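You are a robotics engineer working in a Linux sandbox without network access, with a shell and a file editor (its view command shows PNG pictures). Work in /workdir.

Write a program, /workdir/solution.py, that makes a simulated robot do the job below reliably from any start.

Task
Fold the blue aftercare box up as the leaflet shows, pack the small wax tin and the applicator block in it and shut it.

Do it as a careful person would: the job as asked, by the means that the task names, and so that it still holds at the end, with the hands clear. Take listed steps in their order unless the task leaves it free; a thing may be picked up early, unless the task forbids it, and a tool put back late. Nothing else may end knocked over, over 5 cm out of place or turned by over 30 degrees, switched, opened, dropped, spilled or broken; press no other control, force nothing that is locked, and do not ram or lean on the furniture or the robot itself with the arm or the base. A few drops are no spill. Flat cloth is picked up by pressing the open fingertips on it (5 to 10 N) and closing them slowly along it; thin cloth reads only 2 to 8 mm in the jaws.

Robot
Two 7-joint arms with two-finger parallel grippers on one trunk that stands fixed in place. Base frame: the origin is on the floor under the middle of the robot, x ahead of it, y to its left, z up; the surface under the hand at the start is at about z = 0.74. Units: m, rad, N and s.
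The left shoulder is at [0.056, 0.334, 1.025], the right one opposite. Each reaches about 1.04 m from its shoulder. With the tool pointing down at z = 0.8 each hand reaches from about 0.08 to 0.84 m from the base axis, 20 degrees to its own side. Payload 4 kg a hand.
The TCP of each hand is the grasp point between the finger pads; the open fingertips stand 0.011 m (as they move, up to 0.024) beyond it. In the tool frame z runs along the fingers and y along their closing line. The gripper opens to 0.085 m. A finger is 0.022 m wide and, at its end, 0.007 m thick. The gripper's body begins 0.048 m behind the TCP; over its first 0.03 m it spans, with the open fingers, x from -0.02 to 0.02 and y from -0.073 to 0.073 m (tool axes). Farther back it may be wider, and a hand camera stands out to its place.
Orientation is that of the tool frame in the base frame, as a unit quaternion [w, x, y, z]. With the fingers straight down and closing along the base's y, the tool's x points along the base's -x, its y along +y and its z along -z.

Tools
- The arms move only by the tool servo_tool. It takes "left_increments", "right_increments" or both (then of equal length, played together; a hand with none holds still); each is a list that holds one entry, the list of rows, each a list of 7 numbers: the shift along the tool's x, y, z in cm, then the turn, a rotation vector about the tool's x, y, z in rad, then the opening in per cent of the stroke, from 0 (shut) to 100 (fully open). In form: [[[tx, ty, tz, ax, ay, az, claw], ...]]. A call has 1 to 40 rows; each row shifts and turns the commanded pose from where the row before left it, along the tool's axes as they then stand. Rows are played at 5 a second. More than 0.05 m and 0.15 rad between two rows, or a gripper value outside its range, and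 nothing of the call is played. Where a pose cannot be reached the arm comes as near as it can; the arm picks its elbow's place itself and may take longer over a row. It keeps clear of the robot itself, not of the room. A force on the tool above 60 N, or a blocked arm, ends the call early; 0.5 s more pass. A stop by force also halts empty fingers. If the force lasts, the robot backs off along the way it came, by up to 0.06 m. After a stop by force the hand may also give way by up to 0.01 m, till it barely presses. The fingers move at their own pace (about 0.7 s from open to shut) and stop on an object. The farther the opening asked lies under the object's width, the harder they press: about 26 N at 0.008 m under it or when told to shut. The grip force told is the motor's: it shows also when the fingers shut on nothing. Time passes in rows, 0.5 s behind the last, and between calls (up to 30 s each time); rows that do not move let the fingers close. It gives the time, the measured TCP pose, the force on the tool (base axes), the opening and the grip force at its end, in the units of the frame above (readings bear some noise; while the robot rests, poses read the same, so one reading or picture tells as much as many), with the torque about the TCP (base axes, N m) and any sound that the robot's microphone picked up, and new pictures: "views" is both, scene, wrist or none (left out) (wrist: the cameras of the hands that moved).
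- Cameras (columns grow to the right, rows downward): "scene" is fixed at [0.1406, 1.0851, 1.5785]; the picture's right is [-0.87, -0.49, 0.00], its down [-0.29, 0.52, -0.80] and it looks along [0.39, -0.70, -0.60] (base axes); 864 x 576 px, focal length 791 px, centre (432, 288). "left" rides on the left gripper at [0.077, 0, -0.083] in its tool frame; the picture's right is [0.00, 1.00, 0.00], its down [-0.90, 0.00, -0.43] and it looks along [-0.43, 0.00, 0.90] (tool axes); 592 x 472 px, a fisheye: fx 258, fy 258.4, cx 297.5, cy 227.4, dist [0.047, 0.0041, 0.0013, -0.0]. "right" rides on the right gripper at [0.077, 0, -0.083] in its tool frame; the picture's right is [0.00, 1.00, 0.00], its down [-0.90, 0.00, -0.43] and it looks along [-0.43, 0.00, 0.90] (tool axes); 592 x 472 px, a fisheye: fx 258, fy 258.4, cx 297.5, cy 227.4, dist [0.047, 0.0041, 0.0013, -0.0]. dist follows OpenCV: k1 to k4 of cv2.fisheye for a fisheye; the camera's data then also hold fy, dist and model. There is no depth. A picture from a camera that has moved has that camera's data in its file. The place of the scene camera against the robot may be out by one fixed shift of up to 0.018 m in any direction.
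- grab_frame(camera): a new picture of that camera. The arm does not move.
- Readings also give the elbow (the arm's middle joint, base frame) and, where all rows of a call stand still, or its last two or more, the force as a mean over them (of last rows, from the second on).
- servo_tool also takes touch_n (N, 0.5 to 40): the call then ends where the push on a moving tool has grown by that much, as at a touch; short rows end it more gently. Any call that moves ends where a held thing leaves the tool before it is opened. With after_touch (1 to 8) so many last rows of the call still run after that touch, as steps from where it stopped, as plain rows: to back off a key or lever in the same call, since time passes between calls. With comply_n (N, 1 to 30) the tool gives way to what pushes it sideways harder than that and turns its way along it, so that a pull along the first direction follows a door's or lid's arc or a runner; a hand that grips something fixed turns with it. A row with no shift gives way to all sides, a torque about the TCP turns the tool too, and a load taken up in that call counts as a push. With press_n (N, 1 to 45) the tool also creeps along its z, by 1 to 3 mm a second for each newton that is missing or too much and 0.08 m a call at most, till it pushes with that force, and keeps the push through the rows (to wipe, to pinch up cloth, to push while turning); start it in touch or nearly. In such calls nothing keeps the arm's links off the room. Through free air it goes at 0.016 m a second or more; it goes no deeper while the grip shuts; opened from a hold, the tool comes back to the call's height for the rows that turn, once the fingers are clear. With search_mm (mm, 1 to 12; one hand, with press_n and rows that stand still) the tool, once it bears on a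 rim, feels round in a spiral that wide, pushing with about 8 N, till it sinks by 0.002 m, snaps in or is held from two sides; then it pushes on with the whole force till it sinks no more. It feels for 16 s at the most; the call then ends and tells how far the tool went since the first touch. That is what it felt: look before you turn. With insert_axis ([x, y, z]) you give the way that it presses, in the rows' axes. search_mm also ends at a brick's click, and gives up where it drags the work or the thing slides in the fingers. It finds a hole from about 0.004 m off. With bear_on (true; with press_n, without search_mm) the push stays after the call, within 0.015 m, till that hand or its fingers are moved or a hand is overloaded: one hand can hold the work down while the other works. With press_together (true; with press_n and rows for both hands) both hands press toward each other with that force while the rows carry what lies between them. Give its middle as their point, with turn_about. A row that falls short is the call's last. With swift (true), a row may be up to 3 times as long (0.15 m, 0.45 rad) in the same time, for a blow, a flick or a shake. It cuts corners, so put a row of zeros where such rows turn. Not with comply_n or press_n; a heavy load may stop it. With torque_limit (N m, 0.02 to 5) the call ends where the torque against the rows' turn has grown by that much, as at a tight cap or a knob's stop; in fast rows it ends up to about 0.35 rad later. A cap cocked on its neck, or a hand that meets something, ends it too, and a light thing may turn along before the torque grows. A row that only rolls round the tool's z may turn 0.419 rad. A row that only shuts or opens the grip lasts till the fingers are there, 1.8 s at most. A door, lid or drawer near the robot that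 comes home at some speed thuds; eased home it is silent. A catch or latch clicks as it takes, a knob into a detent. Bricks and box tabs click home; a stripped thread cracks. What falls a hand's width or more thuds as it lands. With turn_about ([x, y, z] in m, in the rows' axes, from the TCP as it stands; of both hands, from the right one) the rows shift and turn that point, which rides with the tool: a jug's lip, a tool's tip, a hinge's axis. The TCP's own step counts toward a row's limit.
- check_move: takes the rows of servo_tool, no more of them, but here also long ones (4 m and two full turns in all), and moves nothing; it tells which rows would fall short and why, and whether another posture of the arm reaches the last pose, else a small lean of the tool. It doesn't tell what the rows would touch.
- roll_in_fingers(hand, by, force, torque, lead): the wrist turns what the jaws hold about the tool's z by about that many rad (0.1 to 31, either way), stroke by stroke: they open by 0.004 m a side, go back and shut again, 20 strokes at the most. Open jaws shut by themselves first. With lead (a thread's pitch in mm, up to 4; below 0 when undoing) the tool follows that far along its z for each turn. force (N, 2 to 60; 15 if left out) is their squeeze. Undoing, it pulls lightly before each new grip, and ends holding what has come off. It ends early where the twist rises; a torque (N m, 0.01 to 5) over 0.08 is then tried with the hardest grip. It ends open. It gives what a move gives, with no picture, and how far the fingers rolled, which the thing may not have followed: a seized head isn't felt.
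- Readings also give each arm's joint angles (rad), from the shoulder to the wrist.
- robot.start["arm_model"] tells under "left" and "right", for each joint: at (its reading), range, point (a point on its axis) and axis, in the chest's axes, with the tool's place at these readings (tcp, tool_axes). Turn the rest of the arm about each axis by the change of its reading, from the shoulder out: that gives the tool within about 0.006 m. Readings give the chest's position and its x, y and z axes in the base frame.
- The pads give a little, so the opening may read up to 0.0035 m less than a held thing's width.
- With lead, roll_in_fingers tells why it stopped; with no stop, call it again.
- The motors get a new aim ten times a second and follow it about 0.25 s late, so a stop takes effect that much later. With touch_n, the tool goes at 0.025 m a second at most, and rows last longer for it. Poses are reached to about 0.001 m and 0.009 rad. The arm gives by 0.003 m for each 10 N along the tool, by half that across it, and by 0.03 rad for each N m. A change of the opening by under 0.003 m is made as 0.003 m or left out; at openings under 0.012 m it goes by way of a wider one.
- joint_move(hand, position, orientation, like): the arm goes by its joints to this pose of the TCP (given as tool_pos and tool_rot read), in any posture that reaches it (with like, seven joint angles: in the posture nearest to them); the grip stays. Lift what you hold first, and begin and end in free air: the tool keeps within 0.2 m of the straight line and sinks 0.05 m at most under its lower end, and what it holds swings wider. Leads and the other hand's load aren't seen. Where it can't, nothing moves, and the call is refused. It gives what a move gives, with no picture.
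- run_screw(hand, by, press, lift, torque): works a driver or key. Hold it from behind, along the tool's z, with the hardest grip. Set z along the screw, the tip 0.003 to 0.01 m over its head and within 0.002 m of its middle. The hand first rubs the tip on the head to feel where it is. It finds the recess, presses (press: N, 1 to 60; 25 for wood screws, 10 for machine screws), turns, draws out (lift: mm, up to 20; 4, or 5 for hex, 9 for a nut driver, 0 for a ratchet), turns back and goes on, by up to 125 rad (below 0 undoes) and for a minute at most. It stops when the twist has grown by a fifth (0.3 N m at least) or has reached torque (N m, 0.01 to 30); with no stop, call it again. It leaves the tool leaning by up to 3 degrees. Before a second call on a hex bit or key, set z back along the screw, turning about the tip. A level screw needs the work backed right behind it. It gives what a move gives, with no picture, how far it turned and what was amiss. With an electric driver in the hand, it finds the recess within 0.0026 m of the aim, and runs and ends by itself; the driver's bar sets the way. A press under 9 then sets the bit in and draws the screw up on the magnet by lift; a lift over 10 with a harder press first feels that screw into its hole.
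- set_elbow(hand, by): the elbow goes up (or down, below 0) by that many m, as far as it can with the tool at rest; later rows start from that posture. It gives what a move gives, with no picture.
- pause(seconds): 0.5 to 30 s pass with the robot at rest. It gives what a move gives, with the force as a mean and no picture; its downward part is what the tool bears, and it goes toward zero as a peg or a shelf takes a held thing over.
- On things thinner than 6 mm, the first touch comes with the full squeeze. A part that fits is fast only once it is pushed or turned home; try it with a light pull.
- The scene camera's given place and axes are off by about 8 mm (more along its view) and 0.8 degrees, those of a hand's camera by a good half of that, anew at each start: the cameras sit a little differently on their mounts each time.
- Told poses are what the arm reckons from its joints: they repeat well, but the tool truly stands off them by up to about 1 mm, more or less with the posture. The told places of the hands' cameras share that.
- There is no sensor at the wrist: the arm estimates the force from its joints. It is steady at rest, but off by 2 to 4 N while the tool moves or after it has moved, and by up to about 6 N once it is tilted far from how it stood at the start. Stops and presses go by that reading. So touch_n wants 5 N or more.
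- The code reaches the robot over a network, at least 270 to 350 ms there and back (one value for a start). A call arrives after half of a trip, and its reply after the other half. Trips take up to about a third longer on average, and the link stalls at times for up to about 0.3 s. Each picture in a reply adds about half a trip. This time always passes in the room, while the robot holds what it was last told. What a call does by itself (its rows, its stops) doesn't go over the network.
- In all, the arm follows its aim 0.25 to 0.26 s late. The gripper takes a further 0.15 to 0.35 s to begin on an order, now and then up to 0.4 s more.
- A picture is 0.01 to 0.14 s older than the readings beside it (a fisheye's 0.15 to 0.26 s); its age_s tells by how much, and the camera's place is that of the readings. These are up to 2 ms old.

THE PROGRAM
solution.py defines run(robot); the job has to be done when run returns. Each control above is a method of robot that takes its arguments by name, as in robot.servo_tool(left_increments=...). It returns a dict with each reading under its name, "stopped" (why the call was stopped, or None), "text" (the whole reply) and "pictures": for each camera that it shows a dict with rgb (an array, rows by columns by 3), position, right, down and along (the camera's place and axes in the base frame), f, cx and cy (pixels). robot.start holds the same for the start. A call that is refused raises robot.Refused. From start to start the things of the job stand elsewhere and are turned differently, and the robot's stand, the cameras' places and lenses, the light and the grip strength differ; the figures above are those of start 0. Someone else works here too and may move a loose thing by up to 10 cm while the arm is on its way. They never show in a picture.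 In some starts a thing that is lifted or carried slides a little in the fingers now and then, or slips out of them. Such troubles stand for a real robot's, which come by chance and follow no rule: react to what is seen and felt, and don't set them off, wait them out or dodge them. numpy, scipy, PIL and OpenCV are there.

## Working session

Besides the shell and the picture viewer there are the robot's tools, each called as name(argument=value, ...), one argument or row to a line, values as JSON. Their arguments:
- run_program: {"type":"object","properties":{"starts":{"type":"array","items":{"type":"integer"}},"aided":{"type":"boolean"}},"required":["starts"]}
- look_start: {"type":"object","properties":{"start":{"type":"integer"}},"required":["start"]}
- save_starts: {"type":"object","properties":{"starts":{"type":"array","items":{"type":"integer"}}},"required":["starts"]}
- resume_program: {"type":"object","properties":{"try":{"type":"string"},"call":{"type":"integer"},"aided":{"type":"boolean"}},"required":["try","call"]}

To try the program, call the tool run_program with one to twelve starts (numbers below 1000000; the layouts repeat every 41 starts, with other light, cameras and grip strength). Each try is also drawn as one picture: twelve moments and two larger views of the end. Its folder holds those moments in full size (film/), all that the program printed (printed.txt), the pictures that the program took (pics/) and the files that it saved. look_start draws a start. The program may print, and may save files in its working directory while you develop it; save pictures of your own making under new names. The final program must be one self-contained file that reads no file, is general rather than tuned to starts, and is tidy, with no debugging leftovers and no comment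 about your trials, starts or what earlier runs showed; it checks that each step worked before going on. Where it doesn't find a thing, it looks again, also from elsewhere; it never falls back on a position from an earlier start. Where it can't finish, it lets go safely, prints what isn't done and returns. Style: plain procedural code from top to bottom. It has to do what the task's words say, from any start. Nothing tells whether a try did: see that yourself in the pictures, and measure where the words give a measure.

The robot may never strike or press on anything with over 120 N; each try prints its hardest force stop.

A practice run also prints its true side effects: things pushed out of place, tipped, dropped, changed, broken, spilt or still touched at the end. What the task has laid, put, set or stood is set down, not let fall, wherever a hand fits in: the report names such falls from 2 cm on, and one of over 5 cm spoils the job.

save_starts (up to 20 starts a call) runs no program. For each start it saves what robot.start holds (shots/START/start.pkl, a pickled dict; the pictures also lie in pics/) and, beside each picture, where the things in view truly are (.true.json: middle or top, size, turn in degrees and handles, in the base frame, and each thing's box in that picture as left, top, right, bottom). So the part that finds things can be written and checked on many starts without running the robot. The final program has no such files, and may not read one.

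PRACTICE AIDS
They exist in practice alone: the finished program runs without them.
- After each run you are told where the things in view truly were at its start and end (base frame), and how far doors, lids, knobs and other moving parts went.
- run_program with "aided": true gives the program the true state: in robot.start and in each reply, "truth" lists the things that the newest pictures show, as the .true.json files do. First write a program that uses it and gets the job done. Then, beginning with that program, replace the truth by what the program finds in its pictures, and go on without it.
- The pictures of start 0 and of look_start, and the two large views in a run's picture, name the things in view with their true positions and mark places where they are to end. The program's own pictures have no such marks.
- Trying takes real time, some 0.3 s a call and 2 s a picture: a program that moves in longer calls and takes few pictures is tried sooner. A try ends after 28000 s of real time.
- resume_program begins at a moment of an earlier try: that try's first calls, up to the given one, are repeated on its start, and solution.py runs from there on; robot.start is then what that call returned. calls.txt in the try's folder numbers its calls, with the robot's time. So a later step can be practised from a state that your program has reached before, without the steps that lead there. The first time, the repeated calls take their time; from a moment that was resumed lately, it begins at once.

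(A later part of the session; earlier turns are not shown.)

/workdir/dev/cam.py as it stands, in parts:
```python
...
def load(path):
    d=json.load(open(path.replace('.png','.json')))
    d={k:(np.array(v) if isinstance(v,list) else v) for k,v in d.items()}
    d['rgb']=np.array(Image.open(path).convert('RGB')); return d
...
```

resume_program(
  try="052_start26",
  call=92,
  aided=true,
)

```text
start 26: the program ran to its end; ended at 471 s after 26 calls; force stops 0; side effects: none; picture: runs/054_start26/film.png
truly, at the start (base frame, m): blue aftercare box middle [0.497, 0.126, 0.741], turned -11.0 degrees; small wax tin middle [0.715, 0.011, 0.749], turned -25.0 degrees; blue aftercare box inside top [0.497, 0.128, 0.743], turned -11.0 degrees; applicator block middle [0.743, -0.105, 0.749], turned 74.0 degrees; blue aftercare box left lid wing middle [0.447, 0.352, 0.741], turned to 0.0 degrees (shut 90.0, open 0.0); blue aftercare box left back ear middle [0.417, 0.25, 0.741], turned to 0.0 degrees (shut 90.0, open 0.0); blue aftercare box lid middle [0.537, 0.331, 0.741], turned to 0.0 degrees (shut 90.0, open 0.0); blue aftercare box back wall middle [0.517, 0.231, 0.741], turned to -0.0 degrees (shut 90.0, open 0.0); blue aftercare box inner wall middle [0.465, -0.036, 0.741], turned to 0.0 degrees (shut 90.0, open 0.0); blue aftercare box lid flap middle [0.555, 0.427, 0.741], turned to 0.0 degrees (shut 90.0, open 0.0); blue aftercare box wall top middle [0.471, -0.008, 0.741], turned to -0.0 degrees (shut 90.0, open 0.0); blue aftercare box left side middle [0.396, 0.146, 0.741], turned to -0.0 degrees (shut 90.0, open 0.0); blue aftercare box right lid wing middle [0.627, 0.317, 0.741], turned to 0.0 degrees (shut 90.0, open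 0.0); blue aftercare box right back ear middle [0.617, 0.211, 0.741], turned to 0.0 degrees (shut 90.0, open 0.0); blue aftercare box front wall middle [0.476, 0.021, 0.741], turned to -0.0 degrees (shut 90.0, open 0.0); blue aftercare box left front ear middle [0.376, 0.04, 0.741], turned to -0.0 degrees (shut 90.0, open 0.0)
truly, at the end (base frame, m): blue aftercare box middle [0.494, 0.112, 0.741], turned -10.0 degrees; small wax tin middle [0.715, 0.011, 0.749], turned -25.0 degrees; blue aftercare box inside top [0.494, 0.114, 0.743], turned -10.0 degrees; applicator block middle [0.743, -0.105, 0.749], turned 74.0 degrees; blue aftercare box wall top middle [0.48, 0.035, 0.792], turned to 92.7 degrees (shut 90.0, open 0.0); blue aftercare box inner wall middle [0.48, 0.038, 0.767], turned to 86.5 degrees (shut 90.0, open 0.0); blue aftercare box front wall middle [0.479, 0.031, 0.767], turned to 89.5 degrees (shut 90.0, open 0.0); blue aftercare box left front ear middle [0.433, 0.043, 0.767], turned to 89.6 degrees (shut 90.0, open 0.0); blue aftercare box right front ear middle [0.527, 0.026, 0.767], turned to 89.6 degrees (shut 90.0, open 0.0); blue aftercare box left side middle [0.418, 0.125, 0.767], turned to 89.6 degrees (shut 90.0, open 0.0); blue aftercare box right side middle [0.569, 0.099, 0.767], turned to 89.4 degrees (shut 90.0, open 0.0); blue aftercare box lid flap middle [0.538, 0.363, 0.866], turned to 54.1 degrees (shut 90.0, open 0.0); blue aftercare box left back ear middle [0.46, 0.2, 0.767], turned to 84.5 degrees (shut 90.0, open 0.0); blue aftercare box right back ear middle [0.556, 0.184, 0.767], turned to 83.3 degrees (shut 90.0, open 0.0); blue aftercare box lid middle [0.527, 0.302, 0.801], turned to 18.8 degrees (shut 90.0, open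 0.0); blue aftercare box right lid wing middle [0.601, 0.28, 0.818], turned to 77.6 degrees (shut 90.0, open 0.0)
truly, parts that move: blue aftercare box left lid wing turns from 90 (shut) to 0 (open) degrees: 0 at the start, 0 to 150.1 on the way, 79.7 at the end; blue aftercare box left back ear turns from 90 (shut) to 0 (open) degrees: 0 at the start, 0 to 88.3 on the way, 84.5 at the end; blue aftercare box lid turns from 90 (shut) to 0 (open) degrees: 0 at the start, 0 to 31.1 on the way, 18.8 at the end; blue aftercare box back wall turns from 90 (shut) to 0 (open) degrees: -0 at the start, -0 to 60.4 on the way, 16.8 at the end; blue aftercare box inner wall turns from 90 (shut) to 0 (open) degrees: 0 at the start, 0 to 86.5 on the way, 86.5 at the end; blue aftercare box lid flap turns from 90 (shut) to 0 (open) degrees: 0 at the start, -3.8 to 104.9 on the way, 54.1 at the end; blue aftercare box wall top turns from 90 (shut) to 0 (open) degrees: -0 at the start, -0 to 92.7 on the way, 92.7 at the end; blue aftercare box left side turns from 90 (shut) to 0 (open) degrees: -0 at the start, -0 to 89.6 on the way, 89.6 at the end
      bw=32.9 fw=89.5 iw=86.5 lbe=84.8 lf=-0.2 lid=16.6 ls=89.6 rbe=84.6 rlw=48.3 rs=89.4 wt=92.7 box=[0.494, 0.124, 0.741] -10.0 t0
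[494. 124. 740.]
[grip] 394s l [-98.7 209.  130.4] e[-0.7 -0.3  0. ] 0.4d F[-0. -0. -1.] o2.8 oF[-1.  1. 24.] 
[roll] 399s l [-64.5 189.8 146.4] e[ 0.7 -0.3 -0.1] 0.3d F[ 0. -1. -1.] o3.2 oF[-1.  1. 24.] 
      bw=32.4 lf=-3.8 lid=17.4 llw=104.6 box=[0.494, 0.124, 0.741] -10.0 t0
      lf=-1.4 llw=53.9 box=[0.494, 0.124, 0.741] -10.0 t0
[grip] 407s l [  0.3 228.3 153.3] e[ 0.3 -0.3 -0.1] 0.2d F[ 0.  1. -1.] o3.2 oF[-1.  1. 24.] 
      lf=-0.5 lid=17.7 rfe=89.6 box=[0.494, 0.124, 0.741] -10.0 t0
[raise] 410s l [ -0.2  97.  211.9] e[-0.2  0.4 -0.4] 0.1d F[-2.  1. -4.] o3.2 oF[-1.  1. 24.] 
      lbe=88.3 lid=20.0 rbe=88.3 box=[0.494, 0.124, 0.741] -10.0 t0
[letgo2] 414s r [ -3.7 -45.6 102.6] e[ -3.   -3.9 -17.5] 1.2d F[-0.  0. -0.] o0.0 oF[-0.  0. -1.] 
[bend] 423s r [ 85.6  44.7 156.1] e[ 1.6  0.7 -0.4] 0.3d F[ 2.  6. -2.] o0.0 oF[-4. -1. -2.] 
      bw=59.6 lbe=87.6 lf=0.3 lid=28.4 rbe=87.5 rlw=92.5 box=[0.489, 0.112, 0.744] -11.0 t1
[bend] 428s r [ 48.4  68.5 155.8] e[ 0.2 -2.1 -0.7] 0.2d F[-0.  1. -2.] o0.0 oF[-2.  3. -2.] 
      bw=58.6 lf=-0.0 lid=30.1 rlw=150.6 box=[0.495, 0.117, 0.744] -9.0 t1
      bw=58.1 rlw=77.6 box=[0.494, 0.113, 0.744] -10.0 t2
[bend] 436s r [-84.4  44.  155.8] e[-0.4 -0.1 -0.7] 0.3d F[-4.  6. -2.] o0.0 oF[ 2. -1. -2.] 
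      bw=57.9 lf=0.2 llw=86.7 box=[0.495, 0.111, 0.744] -9.0 t2
[bend] 440s r [-47.   68.2 155. ] e[ 1.2 -2.4 -1.5] 0.1d F[-2.  0. -3.] o0.0 oF[-0.  3. -1.] 
      bw=57.4 lf=-0.0 lid=31.1 llw=150.1 box=[0.494, 0.117, 0.744] -10.0 t2
      lid=30.6 llw=79.7 box=[0.493, 0.112, 0.744] -10.0 t2
       box=[0.493, 0.112, 0.744] -10.0 t2
[bear1] 451s r [ -0.1 -42.9  29.1] e[ 2.1  3.  10.9] 0.7d F[-2. -1. 18.] o0.0 oF[ 1. -0. -5.] 
[bear2] 453s r [ -0.2 -42.9  29. ] e[ 3.1  4.2 12.8] 1.1d F[-1.  0. 20.] o0.0 oF[-0. -0. -6.] 
[grip] 458s l [  0.3 246.3 174.7] e[ 0.3 -0.3 -0.1] 0.2d F[-2. -1. -0.] o2.8 oF[-0.  1. 18.] 
      lbe=84.6 lf=-0.5 lid=18.6 rbe=84.5 box=[0.494, 0.112, 0.741] -10.0 t0
[flap] 462s l [ -0.1 251.2  93.4] e[-0.1  0.5  0.3] 0.3d F[1. 1. 1.] o2.8 oF[-0.  1. 19.] 
      bw=3.5 lf=104.9 lid=19.3 rbe=83.3 box=[0.494, 0.112, 0.741] -10.0 t0
      bw=16.8 lf=54.1 lfe=89.6 lid=18.8 box=[0.494, 0.112, 0.741] -10.0 t0
[letgo2] 470s r [ -0.8 -43.2  98.3] e[ 0.2 -0.2 -0.3] 0.2d F[-0.  1. -0.] o0.0 oF[-1.  1. -1.]
```

```bash
cd /workdir && cat runs/054_start26/calls.txt | tail -28 | cut -c1-90; ls runs/054_start26/pics | grep png | tr '\n' ' '; cat dev/mont.py; cat dev/cam.py; cat dev/geo.py; cat dev/hand.py
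```

```text
91 384.0 s servo_tool
92 388.3 s servo_tool
93 389.9 s servo_tool
94 393.7 s servo_tool
95 398.9 s servo_tool
96 403.5 s servo_tool
97 407.4 s servo_tool
98 410.4 s servo_tool
99 413.8 s servo_tool
100 417.5 s servo_tool
101 420.3 s servo_tool
102 422.7 s servo_tool
103 427.5 s servo_tool
104 430.6 s servo_tool
105 433.4 s servo_tool
106 435.8 s servo_tool
107 440.4 s servo_tool
108 443.6 s servo_tool
109 446.2 s servo_tool
110 449.5 s servo_tool
111 451.4 s servo_tool
112 452.6 s servo_tool
113 458.1 s servo_tool
114 462.4 s servo_tool
115 466.8 s servo_tool
116 470.1 s servo_tool
117 470.4 s grab_frame
118 470.9 s grab_frame
123_left.png 123_right.png 126_left.png 126_right.png 127_left.png 127_right.png 128_left.png 128_right.png 130_left.png 130_right.png 134_right.png 135_right.png 135_scene.png 136_right.png 138_right.png 139_right.png 139_scene.png 140_right.png 141_right.png 145_left.png 145_right.png 146_left.png 146_right.png 146_scene.png 147_left.png 147_right.png 147_scene.png 149_left.png 150_right.png import sys,glob,os
from PIL import Image, ImageDraw
# usage: mont.py cols scale files...   (files relative to latest run or with run prefix N:)
cols=int(sys.argv[1]); sc=float(sys.argv[2])
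last=sorted(glob.glob('/workdir/runs/*'))[-1]
fs=[]
for a in sys.argv[3:]:
    if ':' in a: n,a=a.split(':'); last=glob.glob(f'/workdir/runs/{int(n):03d}_*')[0]
    fs+=sorted(glob.glob(f'{last}/{a}' if '/' in a else f'{last}/pics/{a}*.png'))
ims=[Image.open(f).convert('RGB') for f in fs]
w=int(max(i.width for i in ims)*sc); h=int(max(i.height for i in ims)*sc)
M=Image.new('RGB',(w*cols,h*((len(ims)+cols-1)//cols)))
for k,(i,f) in enumerate(zip(ims,fs)):
    i=i.resize((int(i.width*sc),int(i.height*sc)),Image.LANCZOS).point(lambda v:int(255*(v/255)**0.75)); ImageDraw.Draw(i).text((3,3),os.path.basename(f),fill=(255,255,0)); M.paste(i,(k%cols*w,k//cols*h))
M.save('/workdir/dev/m.png'); print(M.size,len(ims))
import numpy as np, cv2, json
from PIL import Image
def load(path):
    d=json.load(open(path.replace('.png','.json')))
    d={k:(np.array(v) if isinstance(v,list) else v) for k,v in d.items()}
    d['rgb']=np.array(Image.open(path).convert('RGB')); return d
def project(c,P):
    d=np.asarray(P)-c['position']; x,y,z=d@c['right'],d@c['down'],d@c['along']
    if c.get('model')=='fisheye':
        r=np.hypot(x,y)+1e-12; t=np.arctan2(r,z); k=c['dist']
        td=t*(1+k[0]*t**2+k[1]*t**4+k[2]*t**6+k[3]*t**8)
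        return np.stack([c['cx']+c['f']*td*x/r,c['cy']+c['fy']*td*y/r],-1)
    return np.stack([c['cx']+c['f']*x/z,c['cy']+c['f']*y/z],-1)
def rect(c,o,yaw,x0,x1,y0,y1,s=3,z=0.743):
    # rows: box x, cols: box y
    ys=np.arange(y0,y1,1/s); xs=np.arange(x0,x1,1/s); Y,X=np.meshgrid(ys,xs)
    a=np.radians(yaw)
    P=np.stack([o[0]+(X*np.cos(a)-Y*np.sin(a))/1000,o[1]+(X*np.sin(a)+Y*np.cos(a))/1000,X*0+z],-1)
    uv=project(c,P).astype(np.float32)
    return cv2.remap(c['rgb'],uv[...,0],uv[...,1],cv2.INTER_CUBIC)
import json,glob,numpy as np,collections
def truth(s):
    T={}
    for f in glob.glob(f'/workdir/shots/{s}/pics/*.true.json'):
        for t in json.load(open(f))['things']: T[t['name'].replace('blue aftercare box ','')]=t
    return T
def pose(T):
    b=T['blue aftercare box']; c=np.array(b['centre'])
    if 'lid flap' in T and 'inner wall' in T:
        d=np.array(T['lid flap']['centre'])+np.array(T['lid flap']['pivot'])+np.array(T['lid flap']['handles'][0])-np.array(T['inner wall']['centre'])-np.array(T['inner wall']['pivot'])-np.array(T['inner wall']['handles'][0])
        return c,np.arctan2(d[1],d[0])-np.pi/2
    return c,np.radians(b['yaw'])
if __name__=='__main__':
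    A=collections.defaultdict(lambda:collections.defaultdict(list))
    for s in range(41):
        T=truth(s); c,a=pose(T)
        R=np.array([[np.cos(a),-np.sin(a),0],[np.sin(a),np.cos(a),0],[0,0,1]])
        if 'leaflet' in T: print(s,T['leaflet'])
        for n,t in T.items():
            if 'pivot' in t:
                for k in('centre','pivot'): A[n][k].append(R.T@(np.array(t[k])-c)*1000)
                A[n]['axis'].append(R.T@np.array(t['axis']))
                if 'handles' in t: A[n]['h'].append(R.T@(np.array(t['handles'][0])-c)*1000)
                A[n]['now'].append([t['now']]+t['shut_open'])
    np.set_printoptions(precision=1,suppress=True)
    for n in sorted(A): print(n,*[(k,np.mean(v,0)) for k,v in A[n].items()], np.max(A[n]['now'],0))
import numpy as np
from scipy.spatial.transform import Rotation as Rot
def tipz(c):
    s0=0.12; l=57.15
    s=s0+c/100*42.5/l*0.72
    f=lambda s:np.sqrt(1-s*s)
    return 24-13*(f(s0)-f(s))/(f(s0)-f(s0+42.5/l*0.72))
def prism(yz,hx): return np.array([[sx*hx,y,z] for sx in(-1,1) for y,z in yz],float)
def cyl(r,z0,z1,n=12): return np.array([[r*np.cos(a),r*np.sin(a),z] for z in(z0,z1) for a in np.arange(n)*2*np.pi/n])
def boxp(x0,x1,y0,y1,z0,z1): return np.array([[x,y,z] for x in(x0,x1) for y in(y0,y1) for z in(z0,z1)],float)
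def hand_parts(c):
    g=c*0.425; t=tipz(c); P={}
    ky=63+10*c/100
    for s in(-1,1):
        P[f'tip{s}']=prism([(s*g,t),(s*(g+7),t),(s*(g+7),t-38),(s*g,t-38)],11)
        P[f'fol{s}']=prism([(s*(g+7),t-12),(s*(g+13),t-20),(s*(g+16),t-40),(s*(g+10),t-52),(s*(g),t-50)],8)
        P[f'ink{s}']=prism([(s*(g+1),t-42),(s*(g+12),t-42),(s*(g+13),t-52),(s*19,-75),(s*6,-70)],19.5)
        P[f'out{s}']=prism([(s*(g+10),t-38),(s*(g+31),t-35),(s*ky,-52-20*c/100),(s*ky,-85),(s*30,-85)],13.5)
    P['palm']=prism([(-37,-48),(37,-48),(42,-80),(-42,-80)],20)
    P['base']=cyl(39,-78,-142)
    P['wrist']=cyl(42,-142,-310)
    a=np.array([-0.43,0,0.9]); d=np.array([-0.9,0,-0.43])
    P['cam']=np.array([np.array([77,y,-83])+a*u+d*v for y in(-18,18) for u in(0,-30) for v in(-18,18)])
    P['back']=boxp(-64,-36,-24,24,-135,-88)
    P['vis']=boxp(35,80,-47,47,-175,-140)
    return P
```

```bash
cd /workdir && python3 dev/mont.py 2 1.0 135_right 139_right 135_scene 130_left
```

```text
(1728, 1152) 4
```

View /workdir/dev/m.png

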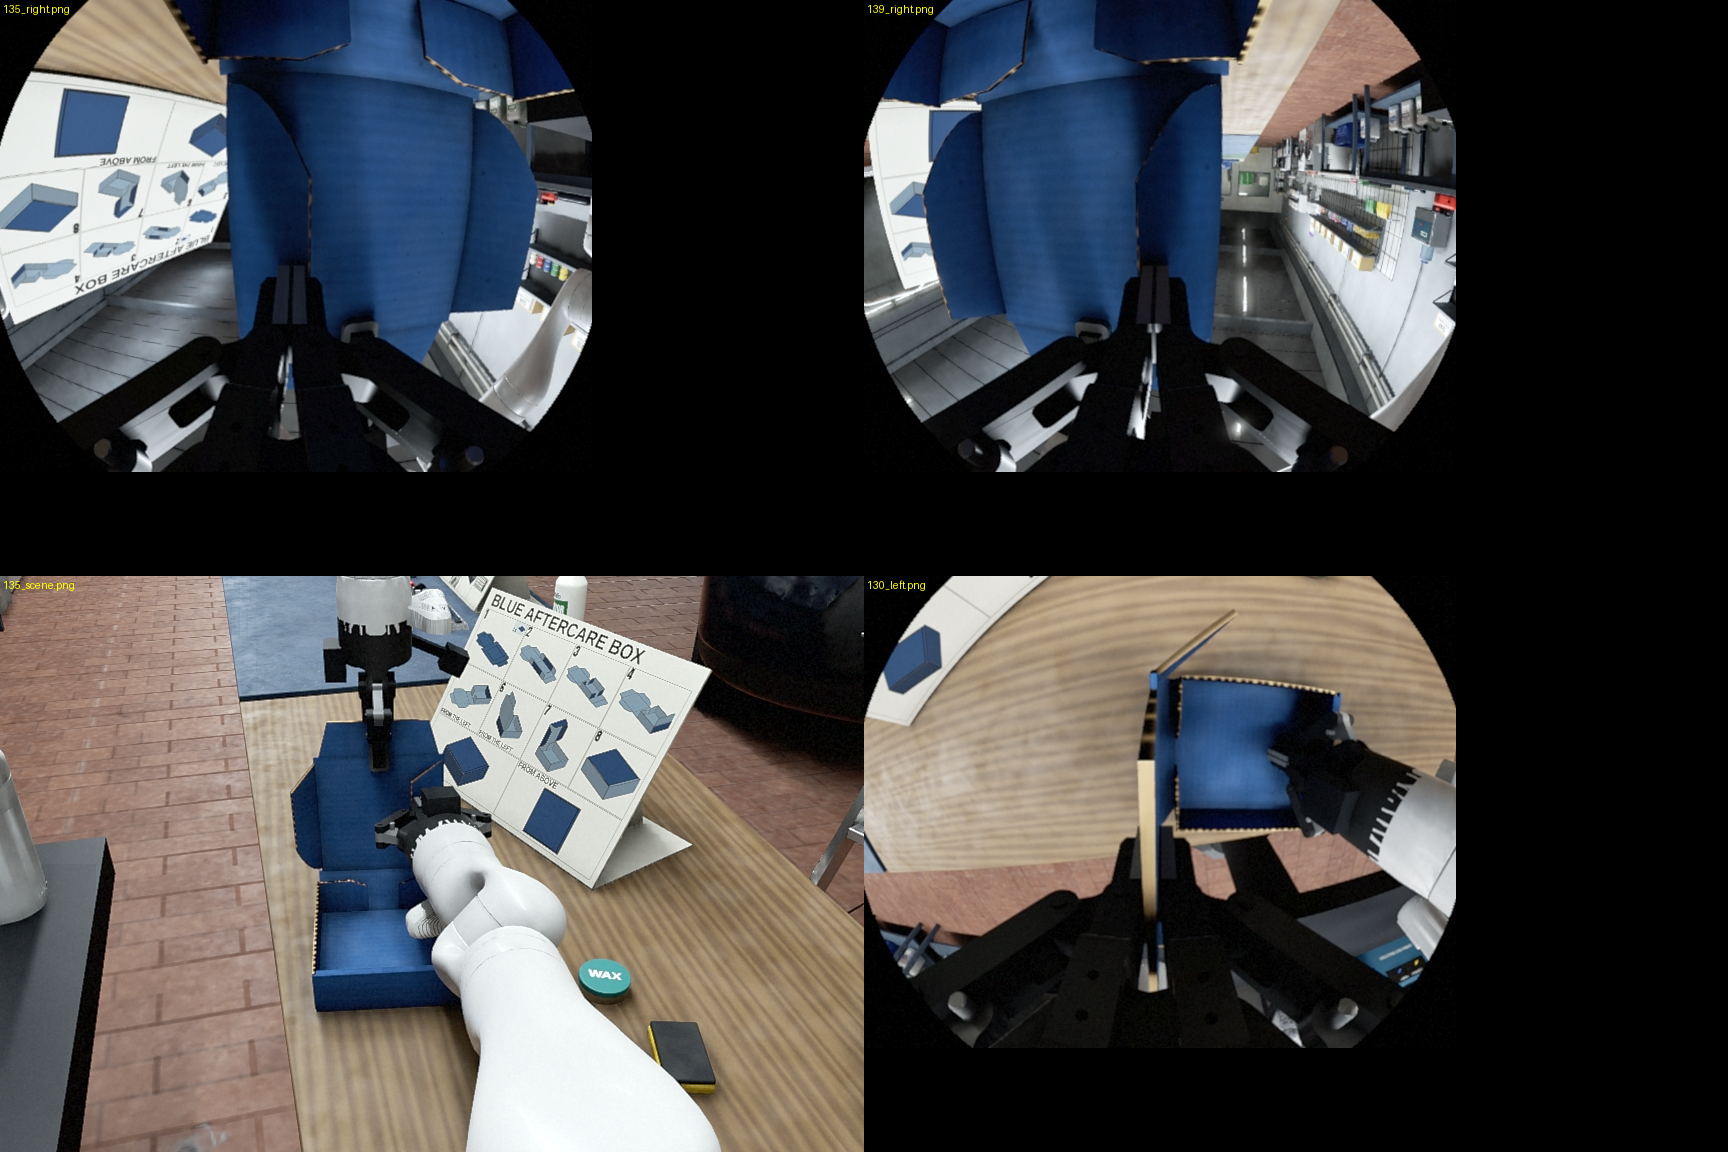

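```bash
cd /workdir && for r in 026 027 028 029 030; do echo "## $r"; grep -v "^\[pre\|bear1" runs/${r}_start26/printed.txt | cut -c1-170 | tail -32; done; cat dev/e8b.py dev/e9.py
```

```text
## 026
      fw=90 iw=123 lbe=84 ls=87 rbe=83 rfe=90 rs=87 wt=50 box=[0.494, 0.125, 0.741] -11.0 t0
[loose] 269s r [ -0.4 -77.8  45. ] e[-0.3  0.1 -0.2] 0.3d F[ 1.  2. -1.] o12.8 oF[-2.  2. 30.] 
      fw=90 iw=119 lbe=84 ls=88 rbe=83 rfe=90 rs=88 wt=54 box=[0.494, 0.124, 0.741] -11.0 t0
      fw=90 iw=119 lbe=84 lfe=90 ls=88 rbe=83 rfe=90 rs=88 wt=52 box=[0.494, 0.123, 0.742] -11.0 t0
[dn] 287s l [-63.  -76.4  82.7] e[-0.8 -0.4  0.2] 0.4d F[-1.  1.  3.] o0.0 oF[-1. -1.  1.] 
      fw=90 iw=119 lbe=84 lfe=90 ls=88 rbe=83 rfe=90 rs=88 wt=52 box=[0.494, 0.123, 0.742] -11.0 t0
[dn] 289s l [-62.8 -76.9  82. ] e[-0.6 -0.9  4.5] 0.2d F[-2.  1. 13.] o0.0 oF[-0. -1.  0.] 
      fw=90 iw=119 lbe=84 lfe=90 ls=88 rbe=83 rfe=90 rs=88 wt=53 box=[0.494, 0.123, 0.742] -11.0 t0
[dn] 291s l [-62.7 -76.5  80.1] e[-0.5 -0.4  7.6] 0.4d F[-4.  2. 19.] o0.0 oF[ 0. -3. -0.] 
      fw=89 iw=103 lbe=84 lfe=90 ls=88 rbe=83 rfe=90 rs=88 wt=71 box=[0.494, 0.123, 0.742] -11.0 t0
[dn] 293s l [-62.8 -76.5  80. ] e[-0.6 -0.5 12.5] 0.6d F[-6.  3. 28.] o0.0 oF[ 1. -3. -1.] 
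      fw=89 iw=103 lbe=84 lfe=90 ls=88 rbe=83 rfe=90 rs=88 wt=71 box=[0.494, 0.123, 0.742] -11.0 t0
[dn] 295s l [-62.8 -76.5  79.9] e[-0.6 -0.5 17.4] 1.1d F[-9.  4. 38.] o0.0 oF[ 1. -3. -0.] 
      fw=89 iw=103 lbe=84 lfe=90 ls=88 rbe=83 rfe=90 rs=88 wt=71 box=[0.494, 0.123, 0.742] -11.0 t0
[shut] 297s r [ -0.3 -78.8  44.3] e[ 0.1 -2.8 -0.9] 0.5d F[-0. -5. -1.] o10.4 oF[-9.  4. 38.] 
      fw=90 iw=109 lbe=84 lfe=90 ls=88 rbe=83 rfe=90 rs=88 wt=70 box=[0.494, 0.123, 0.742] -11.0 t0
[up] 300s l [-82.3 -76.2 111.8] e[-0.1 -0.2 -0.7] 0.5d F[-1.  1.  1.] o0.0 oF[-0. -1.  1.] 
      bw=-2 fw=90 iw=109 lbe=84 ls=88 rbe=83 rfe=90 rs=88 wt=71 box=[0.495, 0.126, 0.744] -11.0 t2
[open] 302s r [ -0.4 -79.8  44.5] e[ 0.4 -0.7 -0.7] 0.2d F[-1.  0.  1.] o40.4 oF[-1.  1.  1.] 
      fw=87 iw=93 lbe=84 ls=88 rbe=83 rfe=89 rs=88 wt=53 box=[0.494, 0.12, 0.742] -11.0 t0
## 027
      fw=90 iw=109 lbe=84 ls=88 rbe=83 rfe=90 rs=88 wt=70 box=[0.494, 0.123, 0.742] -11.0 t0
[loose] 299s r [ -0.7 -78.6  44.3] e[-0.3  0.  -0.1] 0.6d F[-1. -3.  1.] o10.4 oF[-9.  4. 38.] 
[loose] 299s l [-62.3 -76.   80.1] e[ 0.2 -0.1 -0.1] 0.1d F[-9.  4. 38.] o0.0 oF[-1. -3.  1.] 
      fw=90 iw=109 lbe=84 lfe=90 ls=88 rbe=83 rfe=90 rs=88 wt=70 box=[0.494, 0.123, 0.742] -11.0 t0
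[loose] 302s r [ -0.5 -78.1  44.5] e[-0.1  0.5  0.1] 0.6d F[-1. -3.  0.] o11.2 oF[-8.  4. 38.] 
[loose] 302s l [-62.2 -76.2  80.1] e[ 0.4 -0.2 -0.1] 0.1d F[-8.  4. 38.] o0.0 oF[-1. -3.  0.] 
      fw=90 iw=108 lbe=84 ls=88 rbe=83 rfe=90 rs=88 wt=70 box=[0.494, 0.123, 0.742] -11.0 t0
[loose] 304s r [ -0.2 -77.   44.4] e[0.2 1.7 0. ] 0.5d F[-0. -0.  0.] o14.4 oF[-8.  4. 38.] 
[loose] 304s l [-62.  -76.2  80.1] e[ 0.6 -0.3 -0.1] 0.0d F[-8.  4. 38.] o0.0 oF[-0. -0.  0.] 
      fw=90 iw=108 lbe=84 ls=88 rbe=83 rfe=90 rs=88 wt=70 box=[0.494, 0.123, 0.742] -11.0 t0
[loose] 306s r [ -0.7 -77.1  44.8] e[-0.3  1.6  0.4] 0.5d F[-0. -0.  0.] o30.4 oF[-7.  3. 37.] 
[loose] 306s l [-62.  -76.4  80.1] e[ 0.6 -0.5 -0.1] 0.0d F[-7.  3. 37.] o0.0 oF[-0. -0.  0.] 
      fw=90 iw=108 lbe=84 lfe=90 ls=88 rbe=83 rfe=90 rs=88 wt=70 box=[0.494, 0.123, 0.742] -11.0 t0
[up] 309s l [-81.7 -76.1 112.3] e[  0.9  -0.2 -17.9] 1.4d F[-1.  0. -1.] o0.0 oF[-0.  0.  1.] 
      fw=87 iw=94 lbe=84 lfe=89 ls=88 rbe=83 rfe=89 rs=88 wt=54 box=[0.487, 0.118, 0.742] -12.0 t0
      fw=87 iw=94 lbe=84 lfe=89 ls=88 rbe=83 rfe=89 rs=88 wt=54 box=[0.487, 0.118, 0.742] -12.0 t0
## 028
      fw=89 iw=103 lbe=84 lfe=90 ls=88 rbe=83 rfe=90 rs=88 wt=71 box=[0.494, 0.123, 0.742] -11.0 t0
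[dn] 293s r [ -0.2 -76.5  35.2] e[0.4 0.9 3.7] 0.3d F[-1. -1.  1.] o12.8 oF[-1.  2.  3.] stopped in row 4 (right hand): the held thing left the tool;
[dn] 293s l [-63.3 -75.7  80.9] e[-0.7  0.6  0.6] 0.1d F[-1.  2.  3.] o0.0 oF[-1. -1.  1.] stopped in row 4 (right hand): the held thing left the tool;
      fw=90 iw=106 lbe=84 lfe=90 ls=88 rbe=83 rfe=90 rs=88 wt=69 box=[0.493, 0.124, 0.742] -11.0 t0
[shut] 296s r [  1.9 -78.   35.2] e[ 0.9 -0.6  0. ] 0.3d F[ 0. -2. -0.] o9.2 oF[-1.  2.  3.] 
[shut] 296s l [-61.7 -76.8  81.1] e[ 0.5 -0.3  0.2] 0.2d F[-1.  2.  3.] o0.0 oF[ 0. -2. -0.] 
      bw=-2 fw=90 iw=112 lbe=84 lfe=90 ls=88 rbe=83 rfe=90 rs=88 wt=68 box=[0.494, 0.125, 0.744] -10.0 t2
      bw=-2 fw=90 iw=112 lbe=84 lfe=90 ls=88 rbe=83 rfe=90 rs=88 wt=68 box=[0.494, 0.125, 0.744] -11.0 t2
[loose] 300s r [  1.  -78.5  35.3] e[0.8 0.1 0.1] 0.2d F[ 0. -1.  1.] o11.2 oF[-5.  3. 19.] 
[loose] 300s l [-62.3 -77.7  80.2] e[ 0.6 -0.1  7.3] 0.8d F[-5.  3. 19.] o0.0 oF[ 0. -1.  1.] 
      bw=-2 fw=90 iw=109 lbe=84 lfe=90 ls=88 rbe=83 rfe=90 rs=88 wt=70 box=[0.494, 0.125, 0.743] -11.0 t1
[loose] 302s r [  0.9 -78.5  35.6] e[0.7 0.  0.4] 0.2d F[ 0. -1.  1.] o14.4 oF[-4.  3. 19.] 
[loose] 302s l [-62.1 -78.   80.2] e[ 0.9 -0.3  7.3] 0.9d F[-4.  3. 19.] o0.0 oF[ 0. -1.  1.] 
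      bw=-2 fw=90 iw=109 lbe=84 lfe=90 ls=88 rbe=83 rfe=90 rs=88 wt=70 box=[0.494, 0.125, 0.743] -10.0 t1
[loose] 305s r [ -0.8 -78.6  35.6] e[ 0.4 -0.1  0.4] 0.2d F[ 0. -1.  1.] o30.0 oF[-4.  3. 18.] 
[loose] 305s l [-63.3 -77.1  80.2] e[ 1.  -0.5  7.3] 0.8d F[-4.  3. 18.] o0.0 oF[ 0. -1.  1.] 
      bw=-2 fw=90 iw=109 lbe=84 lfe=90 ls=88 rbe=83 rfe=90 rs=88 wt=70 box=[0.494, 0.125, 0.743] -10.0 t1
[up] 307s l [-64.1 -77.  120.5] e[ 0.2 -0.5 -2.4] 0.3d F[-3.  1. -6.] o0.0 oF[ 2. -1.  6.] 
      fw=88 iw=98 lbe=84 lfe=89 ls=88 rbe=83 rfe=89 rs=88 wt=55 box=[0.494, 0.115, 0.743] -10.0 t1
## 029
      bw=-1.7 fw=90.1 iw=112.0 lbe=84.4 lfe=89.7 lid=-0.7 ls=88.3 rbe=83.2 rfe=89.7 rs=88.3 wt=68.0 box=[0.494, 0.125, 0.744] -11.0 t2
[{'name': 'blue aftercare box inner wall', 'centre': [0.48, 0.05, 0.77], 'handles': [[0.48, 0.051, 0.753]], 'moves': 'turns', 'axis': [-0.98, 0.18, 0.0], 'pivot': [0.48, 
      iw=109.9 wt=70.2 box=[0.494, 0.125, 0.745] -11.0 t2
   !! heard: click, click
[loose] 303s r [  0.7 -79.8  35.5] e[-0.4 -0.5  0.2] 0.3d F[-1. -3.  0.] o10.0 oF[-8.  6. 39.] 
      bw=-2.3 fw=89.5 iw=89.8 lid=-1.0 ls=89.2 rs=89.2 wt=90.7 box=[0.495, 0.124, 0.745] -10.0 t3
[loose] 305s r [ -1.8 -78.3  35.8] e[-0.4  0.2  0.5] 0.3d F[ 0. -2. -0.] o13.2 oF[-7.  4. 38.] 
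      iw=88.9 wt=91.6 box=[0.495, 0.124, 0.746] -10.0 t3
[loose] 307s r [ -2.  -78.2  35.6] e[-0.7  0.3  0.3] 0.3d F[-1. -1. -1.] o40.4 oF[-6.  3. 38.] 
      iw=87.4 ls=89.5 rs=89.5 wt=93.0 box=[0.495, 0.124, 0.748] -10.0 t5
      iw=85.5 ls=89.8 rs=89.8 wt=95.0 box=[0.495, 0.123, 0.744] -10.0 t2
      bw=-1.4 lid=-0.5 box=[0.495, 0.123, 0.743] -10.0 t1
## 030
       box=[0.502, 0.124, 0.742] -12.0 t0
   !! stops so far: 1
   !! stops so far: 1
[bend] 351s l [-49.4 249.1  30.3] e[ 1.1 -0.1 -0.1] 0.4d F[-1.  0. -0.] o0.0 oF[-0. -0.  2.] 
       box=[0.502, 0.124, 0.742] -12.0 t0
   !! stops so far: 1
       box=[0.502, 0.124, 0.742] -12.0 t0
   !! stops so far: 1
   !! stops so far: 1
[arc] 365s l [ 62.9 220.7  60.6] e[-0.2 -0.8  0.2] 0.1d F[-1.  0. -1.] o40.0 oF[-2.  1.  2.] 
      rlw=0.9 box=[0.493, 0.125, 0.742] -10.0 t0
   !! stops so far: 1
       box=[0.493, 0.125, 0.742] -10.0 t0
   !! stops so far: 1
   !! stops so far: 1
[bend] 374s l [ 50.9 248.4  28.3] e[ 2.  -0.8  3.9] 0.3d F[ 1. -0.  7.] o0.0 oF[-2.  1.  2.] 
       box=[0.493, 0.124, 0.742] -11.0 t0
   !! stops so far: 1
       box=[0.494, 0.124, 0.742] -11.0 t0
   !! stops so far: 1
   !! stops so far: 1
[arc] 418s l [  0.4 276.7  60.7] e[ 0.4 -0.6  0.2] 0.2d F[-1.  3. -2.] o39.6 oF[-1. -1.  2.] 
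      lf=0.3 box=[0.491, 0.111, 0.741] -11.0 t0
   !! stops so far: 1
       box=[0.491, 0.111, 0.742] -11.0 t0
   !! stops so far: 1
   !! stops so far: 1
[bend] 428s l [  1.2 264.7  25.5] e[1.2 0.5 6.1] 0.5d F[-2.  2. 12.] o0.0 oF[-0.  0.  2.] 
       box=[0.492, 0.112, 0.742] -11.0 t0
   !! stops so far: 1
       box=[0.492, 0.112, 0.742] -11.0 t0
       box=[0.492, 0.112, 0.742] -11.0 t0
def run(robot):
    init(robot); q0=np.array(robot.start['right_joint angles']); print(q0*57.3)
    for i in range(10):
        r=go(F,shifted(F,(-1.5,-2.3,-6)),N,N,step=4,tag='dn'); print((np.array(r['right_joint angles'])-q0)*1000)
def run(robot):
    init(robot)
    hold(F,0,215,35,22)
    wing(1,175,1); letgo(F,70)
    go(F,at((0,-50,80),Y(F,15),0),tag='pre',views='wrist'); hold(F,0,-45,20,15)
    def pose(a,g,up=0):
        return at(V(0,81.7,1.5)+rx(a)@V(0,204-(18+up)*sin(14),(18+up)*cos(14)),rx(a*0.4+10)@XF,g)
    go(B,at((0,290,120),rz(225)@DOWN,30),pose(0,30,50),pose(0,30),pose(0,0),N,N,N,tag='grip',views='wrist')
    go(B,*[pose(a,0) for a in range(4,61,4)],N,tag='raise',views='both')
    go(B,*[pose(a,0) for a in range(55,29,-5)],pose(30,30),N,N,pose(30,30,50),tag='rel',views='both')
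```

```bash
cd /workdir && ls runs/054_start26 runs/054_start26/pics | head -20; cat runs/054_start26/pics/135_right.json; echo; cat dev/top.py; python3 -c "
import pickle
d=pickle.load(open('shots/3/start.pkl','rb'))
print([k for k in d]); print({k:(v if k!='rgb' else v.shape) for k,v in d['pictures']['left'].items()})
import json
print([t for t in json.load(open('shots/3/pics/000_scene.true.json'))['things'] if 'pivot' not in t])
"; cat dev/sumry.py
```

```text
runs/054_start26:
calls.txt
film
film.png
log.pkl
pics
printed.txt
solution.py

runs/054_start26/pics:
123_left.json
123_left.png
123_right.json
123_right.png
126_left.json
126_left.png
126_right.json
126_right.png
127_left.json
127_left.png
{"position": [0.5439, 0.0738, 0.8375], "right": [-0.9987, 0.0515, 0.0008], "down": [-0.0112, -0.2312, 0.9729], "along": [0.0504, 0.9716, 0.2314], "f": 258.0, "cx": 297.5, "cy": 227.4, "fy": 258.4, "dist": [0.047, 0.0041, 0.0013, -0.0], "model": "fisheye", "age_s": 0.237}
import sys,pickle; sys.path.insert(0,'dev')
import numpy as np,cv2
from cam import project
from geo import truth,pose
def top(c,s=5):
    xs=np.arange(1100,150,-s)/1000; ys=np.arange(800,-500,-s)/1000; Y,X=np.meshgrid(ys,xs)
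    P=np.stack([X,Y,X*0+0.74],-1); c={k:(np.array(v) if isinstance(v,list) else v) for k,v in c.items()}
    uv=project(c,P).astype(np.float32)
    return cv2.remap(cv2.GaussianBlur(c['rgb'],(3,3),0),uv[...,0],uv[...,1],cv2.INTER_LINEAR)
ims=[]
for s in range(int(sys.argv[1]),int(sys.argv[2])):
    d=pickle.load(open(f'shots/{s}/start.pkl','rb'))['pictures']
    T=[top(d[k]) for k in('left','right','scene')]
    sat=np.array([(t.max(-1).astype(int)-t.min(-1))*(1.0 if i<2 else 0.9) for i,t in enumerate(T)])
    sat=np.array([cv2.blur(x.astype(np.float32),(5,5)) for x in sat])
    im=np.take_along_axis(np.array(T),sat.argmax(0)[None,...,None],0)[0].copy()
    cv2.putText(im,str(s),(3,15),0,0.5,(255,255,0),2)
    for x,y in((0.5,0),(0.5,0.334),(0.5,-0.334)): cv2.drawMarker(im,(int((800-y*1000)/5),int((1100-x*1000)/5)),(255,0,0),0,6)
    ims.append(im)
while len(ims)%7: ims.append(ims[0]*0)
M=np.vstack([np.hstack(ims[i:i+7]) for i in range(0,len(ims),7)])
cv2.imwrite('dev/m.png',M[...,::-1])
['stopped', 'text', 'time_s', 'left_tool_pos', 'left_tool_rot', 'left_force', 'left_ft_torque', 'left_opening', 'left_finger_force', 'left_joint angles', 'left_elbow', 'right_tool_pos', 'right_tool_rot', 'right_force', 'right_ft_torque', 'right_opening', 'right_finger_force', 'right_joint angles', 'right_elbow', 'chest position', 'chest axes', 'pictures', 'arm_model']
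{'position': array([0.4163, 0.2249, 1.0827]), 'right': array([-0.0014,  1.    ,  0.0015]), 'down': array([9.037e-01, 6.000e-04, 4.282e-01]), 'along': array([ 0.4282,  0.0019, -0.9037]), 'f': 258.0, 'cx': 297.5, 'cy': 227.4, 'fy': 258.4, 'dist': array([ 0.047 ,  0.0041,  0.0013, -0.    ]), 'model': 'fisheye', 'age_s': 0.218, 'rgb': (472, 592, 3)}
[{'name': 'blue aftercare box', 'centre': [0.661, 0.158, 0.741], 'size': [0.153, 0.163, 0.003], 'yaw': 5.0, 'tilt': 0, 'foot_top_z': [0.74, 0.743], 'box': [355, 250, 527, 375]}, {'name': 'small wax tin', 'centre': [0.602, -0.151, 0.749], 'size': [0.056, 0.056, 0.019], 'yaw': 171.0, 'tilt': 0, 'foot_top_z': [0.74, 0.759], 'box': [609, 208, 649, 242]}, {'name': 'blue aftercare box inside', 'top': [0.661, 0.16, 0.743], 'size': [0.126, 0.126], 'yaw': 5.0}, {'name': 'applicator block', 'centre': [0.805, -0.206, 0.749], 'size': [0.08, 0.05, 0.019], 'yaw': -46.0, 'tilt': 0, 'foot_top_z': [0.74, 0.759]}]
import json,glob,sys,pickle
for s in range(int(sys.argv[1]),int(sys.argv[2])):
    T={}
    for f in glob.glob(f'shots/{s}/pics/*.true.json'):
        for t in json.load(open(f))['things']: T[t['name']]=t
    d=pickle.load(open(f'shots/{s}/start.pkl','rb'))
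    b=T['blue aftercare box']
    print(s,b['centre'],b['size'],b['yaw'],'| tin',*[T.get('small wax tin',{}).get(k) for k in('centre','size')],'| blk',*[T.get('applicator block',{}).get(k) for k in('centre','size','yaw')], [n for n in T if not n.startswith('blue aft') and n not in('small wax tin','applicator block')], d['left_tool_pos'],d['right_tool_pos'])
```

```bash
cd /workdir && python3 dev/top.py 0 41
```

```text
(no output)
```

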